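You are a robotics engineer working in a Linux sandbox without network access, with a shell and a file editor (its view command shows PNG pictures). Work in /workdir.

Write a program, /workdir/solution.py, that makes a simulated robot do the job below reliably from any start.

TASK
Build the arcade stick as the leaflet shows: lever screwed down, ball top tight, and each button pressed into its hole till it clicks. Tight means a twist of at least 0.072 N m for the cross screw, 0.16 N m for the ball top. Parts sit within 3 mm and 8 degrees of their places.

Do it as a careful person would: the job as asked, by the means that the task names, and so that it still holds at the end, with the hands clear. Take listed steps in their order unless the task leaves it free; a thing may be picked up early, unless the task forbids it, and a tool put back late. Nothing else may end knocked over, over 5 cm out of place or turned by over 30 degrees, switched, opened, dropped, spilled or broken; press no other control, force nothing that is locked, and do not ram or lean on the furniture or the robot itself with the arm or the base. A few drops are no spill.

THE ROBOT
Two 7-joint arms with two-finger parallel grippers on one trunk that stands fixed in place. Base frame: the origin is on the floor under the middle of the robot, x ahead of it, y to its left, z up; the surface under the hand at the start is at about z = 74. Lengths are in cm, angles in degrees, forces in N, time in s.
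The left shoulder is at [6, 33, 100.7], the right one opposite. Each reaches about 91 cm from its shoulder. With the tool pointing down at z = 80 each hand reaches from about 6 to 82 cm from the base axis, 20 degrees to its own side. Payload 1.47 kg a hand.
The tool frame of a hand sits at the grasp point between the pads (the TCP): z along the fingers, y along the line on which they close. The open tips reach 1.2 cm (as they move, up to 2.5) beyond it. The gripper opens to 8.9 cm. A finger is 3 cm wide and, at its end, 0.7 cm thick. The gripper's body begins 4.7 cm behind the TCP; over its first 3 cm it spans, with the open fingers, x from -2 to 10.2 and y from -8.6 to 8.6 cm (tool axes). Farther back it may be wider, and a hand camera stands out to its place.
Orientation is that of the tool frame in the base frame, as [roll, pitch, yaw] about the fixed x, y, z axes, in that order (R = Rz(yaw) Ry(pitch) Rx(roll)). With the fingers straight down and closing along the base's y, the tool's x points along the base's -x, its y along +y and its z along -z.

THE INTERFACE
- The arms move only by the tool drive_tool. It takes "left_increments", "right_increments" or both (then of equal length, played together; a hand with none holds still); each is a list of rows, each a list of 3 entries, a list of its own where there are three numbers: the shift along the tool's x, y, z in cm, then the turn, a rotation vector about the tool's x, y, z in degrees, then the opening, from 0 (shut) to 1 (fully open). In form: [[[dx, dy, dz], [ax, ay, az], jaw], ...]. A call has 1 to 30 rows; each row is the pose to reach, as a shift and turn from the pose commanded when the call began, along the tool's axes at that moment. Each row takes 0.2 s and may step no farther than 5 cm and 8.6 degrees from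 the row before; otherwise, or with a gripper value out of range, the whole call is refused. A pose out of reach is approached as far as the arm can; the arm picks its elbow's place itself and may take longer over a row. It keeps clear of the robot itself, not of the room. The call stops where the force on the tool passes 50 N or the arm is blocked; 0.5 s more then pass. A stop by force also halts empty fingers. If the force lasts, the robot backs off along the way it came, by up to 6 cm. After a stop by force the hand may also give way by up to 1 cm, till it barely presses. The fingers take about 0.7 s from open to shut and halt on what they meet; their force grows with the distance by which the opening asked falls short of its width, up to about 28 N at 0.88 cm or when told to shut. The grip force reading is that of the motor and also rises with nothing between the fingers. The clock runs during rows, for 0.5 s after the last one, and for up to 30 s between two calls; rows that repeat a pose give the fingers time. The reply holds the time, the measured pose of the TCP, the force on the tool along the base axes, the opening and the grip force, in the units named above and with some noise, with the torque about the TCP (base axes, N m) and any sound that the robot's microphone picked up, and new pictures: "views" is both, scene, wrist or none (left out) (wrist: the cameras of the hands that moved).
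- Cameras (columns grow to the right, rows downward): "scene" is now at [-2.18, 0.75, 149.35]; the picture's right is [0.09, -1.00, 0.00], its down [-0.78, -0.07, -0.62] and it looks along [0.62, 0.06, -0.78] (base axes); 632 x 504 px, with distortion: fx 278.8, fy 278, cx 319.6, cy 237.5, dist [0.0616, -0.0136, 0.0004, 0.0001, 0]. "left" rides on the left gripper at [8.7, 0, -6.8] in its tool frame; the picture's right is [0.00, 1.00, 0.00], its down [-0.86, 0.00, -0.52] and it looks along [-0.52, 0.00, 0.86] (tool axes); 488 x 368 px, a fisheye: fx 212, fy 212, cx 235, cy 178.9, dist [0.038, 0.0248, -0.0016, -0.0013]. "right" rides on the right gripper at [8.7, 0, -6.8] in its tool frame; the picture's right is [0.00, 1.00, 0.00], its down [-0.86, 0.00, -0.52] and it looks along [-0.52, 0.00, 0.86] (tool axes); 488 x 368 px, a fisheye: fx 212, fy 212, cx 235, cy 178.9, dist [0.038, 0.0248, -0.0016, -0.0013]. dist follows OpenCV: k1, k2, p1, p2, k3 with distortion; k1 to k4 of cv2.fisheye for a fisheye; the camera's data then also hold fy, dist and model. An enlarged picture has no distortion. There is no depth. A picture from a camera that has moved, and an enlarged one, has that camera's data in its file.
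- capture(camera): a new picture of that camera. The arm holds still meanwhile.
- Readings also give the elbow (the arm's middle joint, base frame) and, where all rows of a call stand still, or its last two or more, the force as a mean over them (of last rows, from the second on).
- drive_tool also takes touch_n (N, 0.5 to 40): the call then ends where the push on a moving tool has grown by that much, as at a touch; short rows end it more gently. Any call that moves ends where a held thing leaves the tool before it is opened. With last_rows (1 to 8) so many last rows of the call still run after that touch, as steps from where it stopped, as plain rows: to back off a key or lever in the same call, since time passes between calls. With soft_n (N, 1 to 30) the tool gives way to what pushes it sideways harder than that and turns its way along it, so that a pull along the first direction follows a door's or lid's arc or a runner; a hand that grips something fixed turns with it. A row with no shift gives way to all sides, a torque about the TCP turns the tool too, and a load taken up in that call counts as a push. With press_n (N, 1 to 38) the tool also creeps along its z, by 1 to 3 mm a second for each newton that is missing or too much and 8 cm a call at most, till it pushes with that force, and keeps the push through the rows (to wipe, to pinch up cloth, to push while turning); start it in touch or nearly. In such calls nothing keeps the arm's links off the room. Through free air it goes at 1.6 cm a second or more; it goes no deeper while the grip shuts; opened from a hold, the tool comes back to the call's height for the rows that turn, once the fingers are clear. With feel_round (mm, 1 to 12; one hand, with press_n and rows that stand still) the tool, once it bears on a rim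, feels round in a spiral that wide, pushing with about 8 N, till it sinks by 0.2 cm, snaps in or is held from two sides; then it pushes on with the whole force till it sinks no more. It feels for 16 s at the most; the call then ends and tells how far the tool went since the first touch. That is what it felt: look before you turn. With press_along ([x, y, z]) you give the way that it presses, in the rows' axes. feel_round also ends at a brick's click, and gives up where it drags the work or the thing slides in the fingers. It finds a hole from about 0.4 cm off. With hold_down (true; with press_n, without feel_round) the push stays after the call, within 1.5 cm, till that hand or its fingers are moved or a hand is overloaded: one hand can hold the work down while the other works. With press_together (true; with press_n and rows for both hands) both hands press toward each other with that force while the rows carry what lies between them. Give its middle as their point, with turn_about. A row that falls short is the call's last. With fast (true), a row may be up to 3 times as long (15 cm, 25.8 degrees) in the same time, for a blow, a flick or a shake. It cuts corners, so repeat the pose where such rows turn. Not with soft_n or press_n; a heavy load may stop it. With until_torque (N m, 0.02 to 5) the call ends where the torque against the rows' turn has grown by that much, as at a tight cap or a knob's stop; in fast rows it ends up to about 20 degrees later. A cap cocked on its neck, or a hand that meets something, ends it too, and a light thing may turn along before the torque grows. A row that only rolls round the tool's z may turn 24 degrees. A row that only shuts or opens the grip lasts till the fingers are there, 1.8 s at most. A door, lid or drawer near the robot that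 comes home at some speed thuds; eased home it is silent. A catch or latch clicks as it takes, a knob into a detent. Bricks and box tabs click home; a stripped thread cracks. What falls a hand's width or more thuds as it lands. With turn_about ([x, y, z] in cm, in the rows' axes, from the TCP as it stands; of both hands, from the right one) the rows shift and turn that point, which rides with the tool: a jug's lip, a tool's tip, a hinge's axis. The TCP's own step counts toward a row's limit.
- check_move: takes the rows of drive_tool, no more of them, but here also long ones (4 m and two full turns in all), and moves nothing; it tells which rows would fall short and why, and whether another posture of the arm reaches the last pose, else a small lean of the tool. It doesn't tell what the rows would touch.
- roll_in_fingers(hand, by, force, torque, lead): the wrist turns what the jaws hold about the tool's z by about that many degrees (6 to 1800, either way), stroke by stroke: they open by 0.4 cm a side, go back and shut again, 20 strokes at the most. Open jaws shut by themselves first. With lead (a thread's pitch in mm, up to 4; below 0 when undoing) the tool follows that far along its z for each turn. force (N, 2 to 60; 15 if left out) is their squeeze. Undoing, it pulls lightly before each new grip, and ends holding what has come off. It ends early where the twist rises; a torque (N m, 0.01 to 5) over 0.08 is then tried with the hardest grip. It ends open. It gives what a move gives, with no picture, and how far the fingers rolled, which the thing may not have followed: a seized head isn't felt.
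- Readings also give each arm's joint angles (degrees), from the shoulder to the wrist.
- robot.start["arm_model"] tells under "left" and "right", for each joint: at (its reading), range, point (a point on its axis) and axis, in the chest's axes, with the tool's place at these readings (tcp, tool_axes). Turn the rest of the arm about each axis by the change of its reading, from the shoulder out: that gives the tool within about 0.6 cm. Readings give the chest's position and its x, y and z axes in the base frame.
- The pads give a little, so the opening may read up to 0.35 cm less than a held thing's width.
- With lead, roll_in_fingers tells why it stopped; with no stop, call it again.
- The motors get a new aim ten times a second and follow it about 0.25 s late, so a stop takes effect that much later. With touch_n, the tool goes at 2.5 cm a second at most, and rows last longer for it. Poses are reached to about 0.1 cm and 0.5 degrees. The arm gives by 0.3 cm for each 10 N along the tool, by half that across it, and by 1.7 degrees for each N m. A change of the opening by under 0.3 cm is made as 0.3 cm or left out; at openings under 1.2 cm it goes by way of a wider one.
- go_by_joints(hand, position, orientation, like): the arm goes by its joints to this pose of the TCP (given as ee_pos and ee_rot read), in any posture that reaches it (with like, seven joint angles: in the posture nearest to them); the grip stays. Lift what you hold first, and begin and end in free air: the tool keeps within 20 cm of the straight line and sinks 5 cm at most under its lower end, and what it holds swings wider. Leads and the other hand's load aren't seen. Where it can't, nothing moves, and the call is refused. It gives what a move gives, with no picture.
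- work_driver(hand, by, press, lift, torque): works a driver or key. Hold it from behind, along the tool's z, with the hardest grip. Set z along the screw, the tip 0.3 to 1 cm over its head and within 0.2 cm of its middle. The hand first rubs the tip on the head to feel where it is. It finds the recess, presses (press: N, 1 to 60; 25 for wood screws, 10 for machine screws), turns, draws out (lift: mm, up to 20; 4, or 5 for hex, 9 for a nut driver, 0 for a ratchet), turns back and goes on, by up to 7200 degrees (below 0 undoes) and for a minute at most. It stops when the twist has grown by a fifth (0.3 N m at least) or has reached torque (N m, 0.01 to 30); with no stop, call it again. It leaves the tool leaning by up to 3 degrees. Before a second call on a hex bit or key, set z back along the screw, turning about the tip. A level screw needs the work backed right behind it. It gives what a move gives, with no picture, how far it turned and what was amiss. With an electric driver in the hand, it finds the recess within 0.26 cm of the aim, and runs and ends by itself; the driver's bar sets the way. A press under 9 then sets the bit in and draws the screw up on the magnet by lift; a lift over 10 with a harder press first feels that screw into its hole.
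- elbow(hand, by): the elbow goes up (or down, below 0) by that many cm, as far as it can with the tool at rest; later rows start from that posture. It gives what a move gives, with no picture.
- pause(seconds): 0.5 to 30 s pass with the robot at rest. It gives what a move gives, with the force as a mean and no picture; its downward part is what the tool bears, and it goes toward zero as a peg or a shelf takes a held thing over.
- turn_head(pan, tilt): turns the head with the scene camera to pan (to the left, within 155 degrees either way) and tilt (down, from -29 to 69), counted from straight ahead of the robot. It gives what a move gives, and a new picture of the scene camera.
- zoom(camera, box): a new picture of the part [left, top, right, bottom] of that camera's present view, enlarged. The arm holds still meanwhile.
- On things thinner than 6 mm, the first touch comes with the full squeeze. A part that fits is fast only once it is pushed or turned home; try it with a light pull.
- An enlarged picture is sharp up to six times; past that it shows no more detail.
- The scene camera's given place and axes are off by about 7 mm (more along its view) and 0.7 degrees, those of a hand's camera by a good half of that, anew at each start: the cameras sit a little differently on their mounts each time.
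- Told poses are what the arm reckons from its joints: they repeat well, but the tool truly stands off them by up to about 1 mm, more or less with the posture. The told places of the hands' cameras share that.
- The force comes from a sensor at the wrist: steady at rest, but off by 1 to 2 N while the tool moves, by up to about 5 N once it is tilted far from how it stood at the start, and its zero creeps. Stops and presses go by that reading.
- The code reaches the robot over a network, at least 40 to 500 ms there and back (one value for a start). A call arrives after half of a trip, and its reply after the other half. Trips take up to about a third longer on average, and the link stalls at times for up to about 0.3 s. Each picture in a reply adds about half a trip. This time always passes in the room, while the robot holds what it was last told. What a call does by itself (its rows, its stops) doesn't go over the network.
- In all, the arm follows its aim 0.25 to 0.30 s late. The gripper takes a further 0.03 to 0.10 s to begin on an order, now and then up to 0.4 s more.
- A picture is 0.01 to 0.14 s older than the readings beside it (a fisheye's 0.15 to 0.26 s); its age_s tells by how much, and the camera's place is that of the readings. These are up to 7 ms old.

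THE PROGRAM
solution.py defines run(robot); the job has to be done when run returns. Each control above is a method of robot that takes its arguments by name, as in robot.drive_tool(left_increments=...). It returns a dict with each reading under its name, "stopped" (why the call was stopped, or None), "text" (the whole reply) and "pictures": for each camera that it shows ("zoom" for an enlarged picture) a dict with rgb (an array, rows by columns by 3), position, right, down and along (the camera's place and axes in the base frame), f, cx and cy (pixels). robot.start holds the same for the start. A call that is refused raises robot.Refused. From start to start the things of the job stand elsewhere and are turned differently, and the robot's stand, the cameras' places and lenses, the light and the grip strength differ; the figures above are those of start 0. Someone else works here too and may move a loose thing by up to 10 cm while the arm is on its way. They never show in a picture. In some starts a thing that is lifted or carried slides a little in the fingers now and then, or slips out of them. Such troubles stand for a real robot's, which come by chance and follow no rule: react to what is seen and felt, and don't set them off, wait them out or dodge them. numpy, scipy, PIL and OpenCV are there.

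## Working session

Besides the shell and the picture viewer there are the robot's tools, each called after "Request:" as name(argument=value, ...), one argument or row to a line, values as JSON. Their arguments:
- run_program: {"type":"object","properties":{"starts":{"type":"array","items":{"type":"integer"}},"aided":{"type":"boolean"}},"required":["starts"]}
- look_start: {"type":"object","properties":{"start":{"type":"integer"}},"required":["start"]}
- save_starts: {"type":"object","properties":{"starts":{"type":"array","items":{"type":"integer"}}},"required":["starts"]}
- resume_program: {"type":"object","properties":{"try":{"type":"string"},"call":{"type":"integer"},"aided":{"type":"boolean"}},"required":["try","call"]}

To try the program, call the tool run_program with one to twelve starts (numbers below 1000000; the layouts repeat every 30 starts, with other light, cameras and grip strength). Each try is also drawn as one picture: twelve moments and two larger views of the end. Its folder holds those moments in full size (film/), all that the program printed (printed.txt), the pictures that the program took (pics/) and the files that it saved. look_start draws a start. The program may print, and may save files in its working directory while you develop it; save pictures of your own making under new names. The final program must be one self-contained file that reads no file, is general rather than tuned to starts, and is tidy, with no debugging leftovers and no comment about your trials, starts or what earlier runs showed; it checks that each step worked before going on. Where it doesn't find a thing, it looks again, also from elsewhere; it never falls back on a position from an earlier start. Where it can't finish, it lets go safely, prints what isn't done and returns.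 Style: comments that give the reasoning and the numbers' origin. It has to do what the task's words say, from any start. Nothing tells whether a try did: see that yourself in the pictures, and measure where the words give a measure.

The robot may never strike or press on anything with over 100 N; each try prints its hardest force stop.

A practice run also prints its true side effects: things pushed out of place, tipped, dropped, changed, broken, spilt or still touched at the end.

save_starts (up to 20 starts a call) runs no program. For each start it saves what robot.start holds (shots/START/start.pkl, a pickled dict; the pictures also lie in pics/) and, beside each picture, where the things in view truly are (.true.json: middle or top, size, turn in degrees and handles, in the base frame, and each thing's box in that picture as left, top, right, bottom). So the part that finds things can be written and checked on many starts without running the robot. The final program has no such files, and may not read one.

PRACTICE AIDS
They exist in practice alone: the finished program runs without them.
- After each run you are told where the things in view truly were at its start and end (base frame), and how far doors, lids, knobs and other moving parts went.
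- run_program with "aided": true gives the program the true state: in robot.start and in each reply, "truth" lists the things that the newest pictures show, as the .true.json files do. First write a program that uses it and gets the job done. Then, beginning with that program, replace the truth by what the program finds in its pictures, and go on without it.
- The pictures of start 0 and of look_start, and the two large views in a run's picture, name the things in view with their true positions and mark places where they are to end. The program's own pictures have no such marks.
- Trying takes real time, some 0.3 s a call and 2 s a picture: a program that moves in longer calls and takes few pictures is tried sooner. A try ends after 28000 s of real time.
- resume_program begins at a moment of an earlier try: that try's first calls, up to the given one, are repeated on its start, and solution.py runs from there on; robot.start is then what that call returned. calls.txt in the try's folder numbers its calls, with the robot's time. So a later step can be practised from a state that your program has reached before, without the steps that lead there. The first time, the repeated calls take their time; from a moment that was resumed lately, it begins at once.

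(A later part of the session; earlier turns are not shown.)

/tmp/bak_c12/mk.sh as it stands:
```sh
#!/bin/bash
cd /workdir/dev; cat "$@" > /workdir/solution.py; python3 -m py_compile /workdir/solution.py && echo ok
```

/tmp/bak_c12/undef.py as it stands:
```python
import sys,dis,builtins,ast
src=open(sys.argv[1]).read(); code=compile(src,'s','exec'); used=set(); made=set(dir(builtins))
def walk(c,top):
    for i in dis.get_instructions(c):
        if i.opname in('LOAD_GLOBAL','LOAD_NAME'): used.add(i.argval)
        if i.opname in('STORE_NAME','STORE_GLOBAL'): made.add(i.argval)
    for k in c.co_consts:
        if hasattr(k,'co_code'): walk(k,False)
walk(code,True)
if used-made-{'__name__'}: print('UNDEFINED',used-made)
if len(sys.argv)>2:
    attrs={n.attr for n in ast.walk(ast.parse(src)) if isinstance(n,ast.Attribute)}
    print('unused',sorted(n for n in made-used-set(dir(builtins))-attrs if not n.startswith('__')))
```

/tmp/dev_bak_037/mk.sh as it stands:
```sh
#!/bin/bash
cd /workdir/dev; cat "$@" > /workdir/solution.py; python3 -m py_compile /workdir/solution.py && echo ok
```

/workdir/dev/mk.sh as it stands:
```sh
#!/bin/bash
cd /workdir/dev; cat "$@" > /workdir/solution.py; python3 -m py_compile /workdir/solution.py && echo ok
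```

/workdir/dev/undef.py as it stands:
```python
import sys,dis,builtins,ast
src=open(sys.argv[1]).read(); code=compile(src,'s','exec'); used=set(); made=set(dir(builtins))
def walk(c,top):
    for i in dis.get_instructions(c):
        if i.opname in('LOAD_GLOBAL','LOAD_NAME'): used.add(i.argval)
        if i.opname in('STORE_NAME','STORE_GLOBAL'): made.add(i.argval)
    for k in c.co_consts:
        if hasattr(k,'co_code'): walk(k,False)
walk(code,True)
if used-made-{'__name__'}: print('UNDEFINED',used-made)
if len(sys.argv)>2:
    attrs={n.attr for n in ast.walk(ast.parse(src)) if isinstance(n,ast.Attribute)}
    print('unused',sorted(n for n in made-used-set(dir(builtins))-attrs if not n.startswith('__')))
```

```bash
cd /workdir; cat dev/p7_steps.py
```

```text
# ---------------------------------------------------------------- bringing the case within reach

# The driver stands on the left, and with it in its hand the left arm reaches 66 from its shoulder.
# Pressing a button takes an upright hand, which reaches 72. A little is kept in hand on both.
DRIVING_REACH, PRESSING_REACH = 64.5, 69.5
DRIVER_BERTH = 14       # the hand, turning the ball, sweeps 12 round the lever

# The case is pinched between a side of the square hole and the wall next to it, 1.6 deep.
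PINCHES = ([Grip((-8, y, 0), (tip_reach(FULL_OPEN) - 1.6) * UP, FULL_OPEN, 7.26, (0, 180), (0, 8)) for y in (-5.37, 5.37)]
           + [Grip((-12.12, 0, 0), (tip_reach(6.4) - 1.6) * UP, 6.4, 4.76, (90, 270), (0, 8))])


def reach_to_spare(bench, origins, axes):
    """By how much all the work on the case would lie within reach, for each of these places of it."""
    def gaps(points, place):
        return np.linalg.norm((origins[:, None] + np.array(points) @ axes.T - place)[..., :2], axis=2)

    holes = [hole for hole, _ in BUTTON_HOLES.values()]
    nearer = np.minimum(*(gaps(holes, hand.arm.shoulder) for hand in bench.hands))
    return np.min([DRIVING_REACH - gaps(SCREW_HOLES, bench.left.arm.shoulder).max(1), PRESSING_REACH - nearer.max(1),
                   gaps([SQUARE_HOLE], bench.middle('block'))[:, 0] - DRIVER_BERTH], 0)


def best_pinch(bench, shift, skip):
    """The grip, hand, lean and facing by which the case is best slid by `shift`; None if there is none."""
    best, way = -np.inf, None
    for grip in PINCHES:
        for hand in bench.hands:
            for lean in grip.leans:
                positions, tools = grip.poses(*bench.pose('case'), lean)
                merit = np.min([merits(hand, positions + share * shift, tools, grip.opening, grip.rise, skip=['case', *skip])
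                                for share in np.linspace(0, 1, 4)], 0) - lean / 8 + 0.1 * grip.width
                if merit.max() > best:
                    best, way = merit.max(), (grip, hand, lean, merit.argmax())
    return way


def plan_slide(bench):
    """The least slide that brings the case within reach, and the loose parts that lie in its way."""
    origin, axes = bench.pose('case')
    corners = np.array([(1, 1), (1, -1), (-1, 1), (-1, -1)]) * [CASE_LENGTH / 2, CASE_WIDTH / 2]
    rim = np.vstack([rectangle(origin, CASE_LENGTH, CASE_WIDTH, axes, 14)[:, 0], origin + corners @ axes[:, :2].T])
    shifts = np.array([(x, y, 0) for x in range(-30, 7) for y in range(-20, 21)], float)
    shifts = shifts[(reach_to_spare(bench, origin + shifts, axes) > 1.5) & (shifts[:, 0] + rim[:, 0].min() > 30)]
    swept = rim + np.linspace(0, 1, 12)[:, None, None, None] * shifts[:, None]
    cost, in_way = np.linalg.norm(shifts, axis=1), {}
    for name, blocks in bench.room.items():
        if name != 'case':
            gaps = np.min([block.level_distance(swept).min(2) for block in blocks], 0)
            in_way[name] = gaps.min(0) < np.minimum(2.5, gaps[0] - 0.3)
            cost = cost + np.where(in_way[name], 10 if name in MOVING_GRIPS else np.inf, 0)     # a part to move costs as much as 10 cm
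    for k in np.argsort(cost)[:12]:
        names = [name for name in in_way if in_way[name][k]]
        if cost[k] < np.inf and best_pinch(bench, shifts[k], names):
            return shifts[k], names
    return None, []


def bring_case_within_reach(bench):
    for _ in range(3):
        origin, axes = bench.pose('case')
        if reach_to_spare(bench, origin[None], axes)[0] > 0:
            return
        shift, in_way = plan_slide(bench)
        if shift is None:
            return      # the margins are generous, so the work may still go where the case is
        for name in in_way:
            bench.room['path'] = [Block(origin + share * shift, TABLE, CASE_LENGTH, CASE_WIDTH, bearing(axes[:, 0]), 1.5)
                                  for share in np.linspace(0, 1, 5)]
            try:
                if not shunt(bench, name, bench.nearer_hand(bench.middle(name) + bench.seat(name)[0])):
                    raise Failed(f'the {name} cannot be moved out of the way of the case')
            finally:
                del bench.room['path']
        way = best_pinch(bench, shift, ())
        if way is None:
            raise Failed('the case cannot be taken hold of')
        grip, hand = way[:2]
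        close_on(bench, 'case', *way)
        start = hand.position
        hand.shift(shift, step=0.7)
        origin, axes = bench.pose('case')
        bench.put('case', origin + (hand.position - start) * [1, 1, 0], axes)
        hand.set_opening(grip.opening)
        hand.shift(8 * UP * (level_gap(hand.position, hand.arm.shoulder) < 66) + 4 * UP)
        # The pinch is off the middle, so the case may have turned in it on the way.
        bench.sight(hand, 'case', span=4, focus=bench.seat('lever')[0] + 3 * UP)


# ---------------------------------------------------------------- the leaflet's steps

def on_case(bench, hand, point):
    """The two functions that `insert` needs for a mouth at this point of the case's frame."""
    def mouth():
        origin, axes = bench.pose('case')
        return origin + axes @ point, axes

    def aim():
        bench.sight(hand, 'case', focus=at_height(mouth()[0], CASE_TOP))
        return mouth()
    return mouth, aim


def fit_part(bench, name, mating, point):
    """Fetches a part and lowers it into the mouth at this point of the case. Returns the hand, still shut."""
    origin, axes = bench.pose('case')
    hand = fetch(bench, name, mating.targets(origin + axes @ point, axes))
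    insert(bench, hand, mating, *on_case(bench, hand, point))
    return hand


def leave_seated(bench, hand):
    """Lets a part go, and checks that it has dropped into its seat."""
    name = hand.held.name
    let_go(hand, hand.held.grip.rise)
    hand.set_opening(FULL_OPEN)
    if not bench.confirm(hand, name):
        raise Failed(f'the {name} has not dropped into its place')


def set_lever_in(bench, name):
    # The fingertips stand out 0.65 under the plate, so the lever drops by that much.
    mating = Mating(0, 2.3, 1.6, up=2.5, back=4, yaws=(0, 180), feel=True)
    leave_seated(bench, fit_part(bench, name, mating, SQUARE_HOLE))


def stand_screw_up(bench, hand):
    """Swings a screw from across the fingers to along them, by leaning its shank on a wall of the case.

    The head stays 0.7 above the case's edge and a little over a shank's radius outside it, while the hand
    turns from a lean of 50 degrees to upright. The screw turns between the pads at about 4 N. A millimetre
    more or less to the wall makes some 10 degrees, and too much can't be undone, so it goes by steps and measures.
    """
    if bench.peer(hand, 'lever'):       # all this is done at the lever's end, away from the open holes
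        bench.sight(hand, 'case', focus=bench.middle('lever') + 5 * bench.pose('case')[1][:, 0])
    walls = [(np.array([side * CASE_LENGTH / 2, along, 0]), 90 - 90 * side) for side in (-1, 1) for along in range(-6, 7, 3)]
    walls += [(np.array([along, side * CASE_WIDTH / 2, 0]), 90 * side) for side in (-1, 1) for along in range(-12, 13, 3)]

    def pose(wall, lean, out, up):
        (point, angle), (origin, axes) = wall, bench.pose('case')
        tool = tool_axes(bearing(axes[:, 0]) + angle, lean)
        return origin + axes @ (point + out * heading(angle)) + up * UP - tool @ head, tool

    head = hand.held.origin + hand.held.axes @ hand.held.grip.point
    merit = np.min([merits(hand, *map(np.array, zip(*(pose(wall, lean, 1.5, 0.7) for wall in walls))), hand.width, 3, skip=['case'])
                    for lean in (50, 25, 0)], 0)
    merit -= 0.04 * np.array([level_gap(point, SQUARE_HOLE) for point, _ in walls])
    best = [walls[k] for k in np.argsort(-merit)[:6] if merit[k] > -np.inf]
    wall = next((wall for wall in best if hand.travel(*pose(wall, 50, 2.5, 3.5), 3)), None)
    if wall is None:
        raise Failed('no wall of the case is free to stand the screw up on')
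    held = hand.held

    def slant():
        return math.degrees(math.atan2(held.axes[0, 2], -held.axes[2, 2]))

    for gap in (0.36, 0.17, 0.06, -0.05):       # once at rest it sticks, and the arm gives by 0.2 before it turns again
        head, lean = held.origin + held.axes @ held.grip.point, min(50, slant() - 15)
        hand.move(*pose(wall, lean, 1.6, 2), about=head)
        hand.move(*pose(wall, lean, 1.6, 0.7))
        hand.move(*pose(wall, lean, gap + 0.15, 0.7), step=0.3)
        hand.move(*pose(wall, 0, gap, 0.7), about=head)
        hand.move(*pose(wall, 0, 1.5, 0.7))
        hand.move(*pose(wall, 0, 1.5, 3.5))
        swing = turn([0, slant(), 0])
        held.origin, held.axes = head + swing @ (held.origin - head), swing @ held.axes
        bench.sight_held(hand)
        if slant() < 12:
            return
    raise Failed('the screw would not stand up in the fingers')


def set_screw_in(bench, name):
    point, (origin, axes) = SEATS[name], bench.pose('case')
    # The screw will be swung by about 75 degrees between the fingers, which the plan has to allow for.
    slanted = np.array([tipped(yaw, 75) for yaw in ALL_ROUND])
    hand = fetch(bench, name, Targets(origin + axes @ point + 0.8 * UP, slanted, 3.5))
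    stand_screw_up(bench, hand)
    mouth, sight_case = on_case(bench, hand, point)

    def aim():
        hole, axes = sight_case()
        view = hand.camera.look(hole, 1.5)
        _, hole, _ = search(view, PLATE_HOLE, [(hole, axes)], 0.25, 0.02)
        hole, _, share = settle([view], PLATE_HOLE, hole, axes, 0.1 * LEVEL, [], (0.05, 0.03))
        return (hole, axes) if share > LEAST_SHARE else mouth()

    insert(bench, hand, Mating(-SCREW_LENGTH, 0.75, 0.5, up=1.6, back=0.8), mouth, aim)
    # Let go before it stands on the thread, which is about 0.87 down, it may topple.
    hand.shift(-0.3 * UP, step=0.1, touch_n=3)
    leave_seated(bench, hand)


def drive_screw(bench, name):
    if name not in bench.placed:
        set_screw_in(bench, name)
    # A screw that stands loose in its hole has the top of its head 0.95 above the plate.
    mating, point = Mating(0, 0, 0, up=1.6, back=0.8, yaws=range(0, 360, 30)), SEATS[name] + 0.95 * UP
    origin, axes = bench.pose('case')
    hand = bench.left if bench.left.held else bench.right if bench.right.held else fetch(
        bench, 'driver', mating.targets(origin + axes @ point, axes))
    for nudge in 2.5 * NUDGES[1:6]:
        position, tool = line_up(bench, hand, mating, *on_case(bench, hand, point))
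        position = position + nudge @ [heading(bearing(tool[:, 0]) + a) for a in (0, 90)]
        hand.move(position + 1.2 * UP, tool)
        hand.move(position + 0.7 * UP, tool)
        # The driver's own clutch lets go at 0.3 N m or more, well over the 0.072 that are asked for.
        hand.heard = ''
        reply = hand.read(bench.robot.work_driver(hand=hand.name, by=7200, press=12, lift=4))
        hand.move(at_height(hand.position, position[2] + 2.5), tool)
        if 'twist' in str(reply['stopped']) and 'click' in hand.heard:
            return
    bench.placed.remove(name)       # the bit may have flicked it out, so it has to be looked for
    raise Failed(f'the {name} could not be driven home')


def put_driver_back(bench):
    for hand in bench.hands:
        if hand.held and hand.held.name == 'driver':
            def mouth():
                origin, axes = bench.pose('block')
                return origin + BLOCK_HEIGHT * UP, axes if axes[:, 1] @ bench.green_side > 0 else turn(180 * UP) @ axes

            def aim():
                bench.sight(hand, 'block')
                return mouth()

            depth = TABLE + BLOCK_HEIGHT - DRIVER_TIP
            insert(bench, hand, Mating(0, depth + 0.1, depth - 0.5, up=2.5, back=2.5, yaws=(0,), force=9), mouth, aim)
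            pose = hand.held.pose(hand)
            let_go(hand, 7)
            bench.put('driver', *pose)


SHAFT_TOP = SEATS['lever'] + LEVER_HEIGHT * UP


def put_washer_on(bench, name):
    # It is let go 1.6 above its seat, where leaning fingers still clear the screws' heads.
    leave_seated(bench, fit_part(bench, name, Mating(-0.2, 2.1, 1.4, up=2, back=3, feel=True), SHAFT_TOP))


def grip_ball_on_shaft(bench):
    """Shuts a hand on the ball where the thread begins, which is 0.45 inside its hole. Returns the hand."""
    origin, axes = bench.pose('ball')
    if level_gap(origin, bench.seat('ball')[0]) < 0.5:
        way = best_way(bench, 'ball', FITTING_GRIPS['ball'], Targets(origin, np.array([tipped(yaw, 0) for yaw in ALL_ROUND]), 1.0))
        if way is None:
            raise Failed('the ball top cannot be reached on the shaft')
        close_on(bench, 'ball', *way)
        return way[1]
    try:
        hand = fit_part(bench, 'ball', Mating(-BALL_FLAT, 0.7, 0.28, up=2, back=3), SHAFT_TOP)
    except WouldNotGoIn:
        # Its hole may lie askew, yet too low to be seen. A quarter turn brings it into view.
        free_hands(bench)
        turn_over(bench, 'ball', bench.nearer_hand(bench.middle('ball')), 85)
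        raise
    hand.part_with()
    return hand


def screw_ball_on(bench, name):
    hand = grip_ball_on_shaft(bench)
    bench.forget(name)
    for _ in range(4):
        # 0.16 N m are asked for; the rest covers the error of the wrist's sensor.
        reply = hand.read(bench.robot.roll_in_fingers(hand=hand.name, by=1800, force=15, torque=0.25, lead=1.0))
        if 'twist' in str(reply['stopped']):
            break
    hand.set_opening(5)
    hand.shift(4.5 * UP)
    if 'twist' not in str(reply['stopped']) or not bench.confirm(hand, name):
        raise Failed('the ball top did not screw down')


def set_button_in(bench, name):
    # Its foot is rounded off by 0.4, so from about that depth on it finds its way. It is let go with the
    # fingertips 1 above the case, over the caps of its neighbours.
    leave_seated(bench, fit_part(bench, name, Mating(0, 0.8, 0.35, up=2, back=3, force=5), BUTTON_HOLES[name][0]))


def press_button(bench, name):
    cap = bench.seat(name)[0] + BUTTON_HEIGHT * UP
    tools = np.array([tool_axes(facing) for facing in ALL_ROUND])
    positions = np.tile(cap + tip_reach(0) * UP, (len(tools), 1))
    options = [(merit - 0.02 * level_gap(hand.position, cap), hand, tool)
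               for hand in bench.hands for merit, tool in zip(merits(hand, positions, tools, 0, 3), tools)]
    merit, hand, tool = max(options, key=lambda option: option[0])
    if merit == -np.inf:
        raise Failed(f'the {name} button is out of reach')
    hand.opening, hand.heard = 0, ''
    hand.go(positions[0] + 3 * UP, tool, 3.5)
    hand.lower(positions[0] - 0.5 * UP, tool, slowly=1.2, touch_n=4)
    if not -0.45 < hand.position[2] - positions[0, 2] < 0.7:
        raise Failed(f'the {name} button is not under the fingers')
    # Push fits take up to about 35 N; the arm gives 0.3 cm for 10 N, so the last steps add 4 N each.
    for force in (15, 26, 33, 38, None, None):
        if 'snap' in hand.heard or 'click' in hand.heard:
            break
        if force:
            hand.hold(6, press_n=force)
        elif hand.force[2] < 42:
            hand.shift(-0.12 * UP)
    hand.shift(3 * UP)
    if 'snap' not in hand.heard and 'click' not in hand.heard:
        raise Failed(f'the {name} button did not click')


# ---------------------------------------------------------------- the whole job

def free_hands(bench):
    """After a mishap: backs off, and puts away whatever is still held."""
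    for hand in bench.hands:
        hand.check_hold()
        if hand.position[2] < 100:
            hand.shift(4 * UP, touch_n=10)
        if hand.held and hand.held.name == 'driver':
            put_driver_back(bench)
        elif hand.held:
            if hand.held.name in SCREWS:
                hand.held.origin, hand.held.axes = hand.held.as_taken       # on its tip it mostly topples by itself
            set_down(bench, hand, resting_places(bench, hand.held.name, hand, hand.held.tilt))


SEATING_STEPS = (set_lever_in, set_screw_in, put_washer_on, set_button_in)


def mishaps(bench):
    """What a step can end in. A fit that has nothing to go on raises a ValueError."""
    return Failed, ValueError, bench.robot.Refused


def persist(bench, step, *arguments):
    """Does a step. After a mishap it frees the hands, looks the table over again and starts the step anew."""
    mishap = None
    for _ in range(8):
        try:
            if mishap:
                try:
                    free_hands(bench)
                except Failed:
                    bench.survey()
                    free_hands(bench)
                if step != Bench.survey:
                    bench.survey()
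            if step in SEATING_STEPS and arguments[0] in bench.placed:
                return None     # it has fallen right into its place
            return step(bench, *arguments)
        except mishaps(bench) as failure:
            mishap = failure
            print(f'Setback: {mishap}.')
    raise mishap


def run(robot):
    bench = Bench(robot)
    steps = [('find the parts', Bench.survey), ('bring the case within reach', bring_case_within_reach),
             ('set the lever in', set_lever_in, 'lever')]
    steps += [(f'set the {name} in', set_screw_in, name) for name in SCREWS]
    steps += [(f'drive the {name}', drive_screw, name) for name in SCREWS]
    steps += [('put the driver back', put_driver_back), ('put the washer on', put_washer_on, 'washer'),
              ('screw the ball top on', screw_ball_on, 'ball')]
    for name in BUTTON_HOLES:
        steps += [(f'set the {name} button in', set_button_in, name), (f'press the {name} button home', press_button, name)]
    try:
        while steps:
            persist(bench, *steps[0][1:])
            steps.pop(0)
        print('The arcade stick is built.')
    except mishaps(bench):
        print('Not done: ' + '; '.join(step[0] for step in steps) + '.')
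        try:
            free_hands(bench)
        except mishaps(bench) as failure:
            print(f'Still in the hand: {failure}.')
    for hand in bench.hands:
        with contextlib.suppress(Failed):
            hand.rest()
```

```bash
cd /workdir/dev && ./mk.sh p?_*.py; python3 undef.py /workdir/solution.py 1; wc /workdir/solution.py; awk '{ if (length($0) > 130) print FILENAME": "FNR": "length($0) }' /workdir/solution.py; grep -n -i -E "trial|start [0-9]|run [0-9]|debug|TODO|pickle|open\(|imwrite|truth" /workdir/solution.py; cd ..; grep -n -B12 -A6 "out of reach" runs/062_start332/log.txt | cut -c1-220 | head -90
```

```text
ok
unused ['run']
  2542  18111 139558 /workdir/solution.py
/workdir/solution.py: 1092: 131
/workdir/solution.py: 1135: 132
/workdir/solution.py: 1567: 135
/workdir/solution.py: 1607: 132
/workdir/solution.py: 1643: 131
/workdir/solution.py: 1711: 134
/workdir/solution.py: 1886: 132
/workdir/solution.py: 2047: 131
/workdir/solution.py: 2070: 131
/workdir/solution.py: 2214: 135
/workdir/solution.py: 2308: 132
/workdir/solution.py: 2410: 131
790:def trials(view, solid, poses, span, grain, directions=LEVEL):
813:    """The best of the trials."""
814:    return max(trials(*arguments), key=lambda item: item[0])
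1568:        matches = max(zip(*(trials(view, SCREW, poses, 0.2, 0.03) for view in views)),
1618:            share, origin, axes = max((fitted(*best(zip(*(trials(view, kind.solid, way, span, grain) for view in views)))[1:])
109-[585 984s]  held ball #65 q 0.97 hold [0.03 0.02 1.41] z [-0.01  0.01 -1.  ] err [-0.07 -0.06  0.05] tilt 0.1/0
110-[589 988s]  sight l case #66 q 1.00 err [ 0.02 -0.04  0.01] tilt 0.0/0 yaw -0.5
111-[592 993s]   lower touch off [0.03 0.02 0.23] F [ 1.  -0.2  0.4]
112-[593 1059s] roll_in_fingers | None | None None | ['fingers rolled: 1080.0', 'strokes: 7']
113-[594 1096s] roll_in_fingers | the twist at the wrist rose to the torque asked for | None None | ['fingers rolled: 310.0', 'strokes: 4']
114-[598 1101s]  seat ball True h 0.08 #67 q 0.92 err [-0.02  0.03  0.09] tilt 0.0/0
115-[598 1101s] STEP set_button_in white (real 1178)
116-[605 1116s]  sight r white #68 q 0.88 err [ 0.    0.04 -0.04] tilt 0.0/0
117-[608 1122s]  grip white r lean 0 reach 69 w 2.73 at [ 74.97 -27.01  78.31]
118-[614 1134s]  held white #69 q 0.87 hold [-0.59 -0.    1.62] z [ 0. -0. -1.] err [-0.08 -0.01  0.01] tilt 0.1/0
119-[615 1134s]  short check_move , 25, 26, 27, 28 (row 4: joint 4 at its end (1 is at the shoulder); short by 3.5 cm and 0.0 degrees; another posture of the arm reaches the last pose)
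120-[616 1134s]  short check_move , 23, 24, 25, 26 (row 3: joint 4 at its end (1 is at the shoulder); short by 0.9 cm and 0.0 degrees; another posture of the arm reaches the last pose)
121:[618 1137s]  short drive_tool right hand out of reach, approached as far as the arm can: row 3 (row 3: joint 4 at its end (1 is at the shoulder); short by 0.8 cm and 0.0 degrees)
122:[618 1137s] Setback: the right hand did not get through: a pose was out of reach.
123:[620 1142s]  short drive_tool right hand out of reach, approached as far as the arm can: row 2 (row 2: the arm is stretched; short by 1.2 cm and 0.0 degrees)
124-[622 1152s]  joints from afar right
125-[625 1163s]   lower touch off [-0.03  0.02  0.34] F [ 0.   0.5 -0.2]
126-[627 1167s]  set down [36.27 15.5  82.26]
127-[712 1276s]  sight l driver #70 q 0.66 err [0.17 0.07 0.03] tilt 0.0/2 tip [0.47 0.37 0.03] yaw -0.7
128-[712 1276s]  on case red []
129-[720 1303s]  inspect red [38.98  2.85 74.  ] True #71 q 0.39 err [-0.02 -0.02  0.07] tilt 0.0/0
```

```bash
cd /workdir; grep -n -B22 -A8 "cannot be carried" runs/062_start335/log.txt | cut -c1-220 | head -70; echo ======; grep -n -B22 -A22 "did not get hold" runs/062_start338/log.txt | cut -c1-220 | head -70
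```

```text
83-[420 723s] Setback: the ball is not where it was.
84-[506 825s]  sight l driver #53 q 0.65 err [ 0.05 -0.19  0.04] tilt 0.0/1 tip [ 0.25 -0.49  0.04] yaw 0.8
85-[506 825s]  on case red []
86-[516 856s]  inspect red [ 60.67 -36.41  74.  ] True #54 q 0.33 err [0.03 0.01 0.11] tilt 0.0/0
87-[516 856s]  on case ball []
88-[527 878s]  inspect ball [29.93  2.03 75.66] True #55 q 1.00 err [-0.09 -0.03  0.08] tilt 0.0/157
89-[527 878s]  survey []
90-[531 883s]  sight l ball #56 q 0.96 err [-0.16 -0.03  0.08] tilt 0.0/157
91-[535 890s]  sight l ball #57 q 0.98 err [-0.16  0.01  0.04] tilt 0.0/157
92-[539 898s]  sight l ball #58 q 0.98 err [-0.1  -0.05  0.06] tilt 0.0/157
93-[539 898s]  circle True err [-0.1  -0.05  0.06] tilt 153.0/157 132
94-[546 917s]  sight r ball #59 q 0.81 err [0.03 0.01 0.08] tilt 153.0/157
95-[549 922s]  grip ball r lean -25 reach 43 w 3.44 at [29.61  2.7  77.45]
96-[553 934s]   lower touch off [-0.06  0.01  0.32] F [0.1 1.3 1.5]
97-[555 938s]  set down [34.62  9.16 81.13]
98-[563 954s]  sight l ball #60 q 0.98 err [-0.11 -0.06 -0.05] tilt 85.0/84
99-[567 962s]  sight l ball #61 q 0.90 err [-0.18 -0.04 -0.06] tilt 85.0/84
100-[571 970s]  sight l ball #62 q 0.96 err [-0.09 -0.02 -0.02] tilt 85.0/84
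101-[571 970s]  circle True err [-0.09 -0.02 -0.02] tilt 87.0/84 -9
102-[578 990s]  sight r ball #63 q 0.83 err [ 0.08  0.04 -0.07] tilt 87.0/84
103-[581 995s]  grip ball r lean 45 reach 52 w 3.44 at [37.24  8.88 76.93]
104-[582 997s]  set down [37.22  8.85 80.93]
105:[582 997s] Setback: the ball cannot be carried to its place.
106-[587 1013s]   lower touch off [-0.02  0.04  0.3 ] F [0.2 1.3 1.4]
107-[589 1016s]  set down [34.59  9.09 80.91]
108-[675 1118s]  sight l driver #64 q 0.64 err [ 0.03 -0.21  0.04] tilt 0.0/1 tip [ 0.23 -0.51  0.04] yaw 1.0
109-[675 1118s]  on case red []
110-[685 1149s]  inspect red [ 60.69 -36.43  74.  ] True #65 q 0.21 err [0.02 0.04 0.12] tilt 0.0/0
111-[685 1149s]  on case ball []
112-[696 1171s]  inspect ball [35.87  8.98 75.66] True #66 q 0.85 err [-0.04 -0.08  0.01] tilt 0.0/84
113-[696 1171s]  survey []
======
1-[0 0s] STEP survey (real 0)
2-[102 136s]  sight l driver #1 q 0.78 err [-0.02  0.07  0.02] tilt 0.0/0 tip [-0.12  0.07  0.02] yaw -0.1
3-[112 159s]  inspect red [ 58.47 -57.96  74.  ] True #2 q 0.27 err [-0.08  0.    0.09] tilt 0.0/0
4-[123 179s]  inspect ball [74.69 29.4  75.66] True #3 q 0.92 err [0.09 0.05 0.02] tilt 0.0/0
5-[131 193s]  inspect first screw [59.14  7.55 74.35] True #5 q 0.47 err [ 0.21  0.   -0.1 ] tilt 80.0/79
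6-[140 211s]  inspect second screw [63.8  33.74 74.35] True #7 q 0.48 err [0.06 0.11 0.13] tilt 80.0/80
7-[140 211s]  survey []
8-[140 211s] STEP bring_case_within_reach (real 229)
9-[140 211s]  slide (array([-8.,  7.,  0.]), ['lever', 'first screw'])
10-[144 220s]  sight l lever #8 q 0.83 err [0.02 0.05 0.  ] tilt 0.0/0 yaw -0.5
11-[147 225s]  grip lever l lean 0 reach 51 w 0.88 at [50.94  9.22 81.31]
12-[151 232s]   lower touch off [-0.02 -0.01  0.3 ] F [-0.1  0.   0.6]
13-[153 236s]  set down [36.24 17.74 85.32]
14-[159 247s]  sight r first screw #9 q 0.66 err [-0.07 -0.15 -0.1 ] tilt 80.0/79
15-[161 251s]   lower touch off [0.06 0.03 0.43] F [0.3 0.  0.7]
16-[163 255s]  grip first screw r lean 0 reach 67 w 2.4 at [59.54  7.96 76.53]
17:[163 255s] Setback: the fingers did not get hold of the first screw.
18-[249 348s]  sight l driver #10 q 0.77 err [-0.04  0.06  0.02] tilt 0.0/0 tip [-0.14  0.06  0.02] yaw 0.0
19-[249 348s]  on case red []
20-[259 382s]  inspect red [ 58.71 -57.74  74.  ] True #11 q 0.32 err [-0.07 -0.    0.08] tilt 0.0/0
21-[259 382s]  on case ball []
22-[270 405s]  inspect ball [74.66 29.39 75.66] True #12 q 0.94 err [0.06 0.07 0.04] tilt 0.0/0
23-[270 405s]  on case first screw []
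24-[278 418s]  inspect first screw [52.4  10.75 74.35] True #14 q 0.31 err [ 0.01 -0.13  0.11] tilt 80.0/80
25-[278 418s]  on case second screw []
26-[286 433s]  inspect second screw [63.8  33.73 74.35] True #16 q 0.38 err [0.1 0.1 0.1] tilt 80.0/80
27-[286 433s]  survey []
28-[286 433s]  slide (array([-8.,  7.,  0.]), [])
29-[292 447s]  sight r case #17 q 0.99 err [-0.06 -0.03  0.05] tilt 0.0/0 yaw 0.2
30-[295 452s]  grip case r lean 0 reach 61 w 7.12 at [ 64.26 -14.08  78.86]
31-[300 461s]  sight r case #18 q 1.00 err [-0.1  -0.06  0.03] tilt 0.0/0 yaw 0.2
32-[300 461s] STEP set_lever_in lever (real 488)
33-[306 472s]  sight l lever #19 q 0.80 err [0.03 0.08 0.02] tilt 0.0/0 yaw 0.2
34-[309 478s]  grip lever l lean 0 reach 33 w 4.4 at [35.93 18.05 78.76]
35-[314 485s]  held lever #20 q 0.79 hold [-0.06 -0.01  2.34] z [ 0.01 -0.   -1.  ] err [0.03 0.19 0.04] tilt 0.4/0 yaw 0.4
36-[318 488s]  sight l case #21 q 0.98 err [-0.01  0.05  0.01] tilt 0.0/0 yaw 0.1
37-[321 492s]   lower touch off [-0.02  0.01  2.13] F [-0.4  0.2 -0.8]
38-[322 512s]   feel ['the left tool went since the first touch: [-0.04, 0.08, 0.02]'] 
39-[327 519s]  seat lever True h 0.02 #22 q 0.63 err [0.03 0.09 0.03] tilt 0.0/0 yaw 0.1
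```

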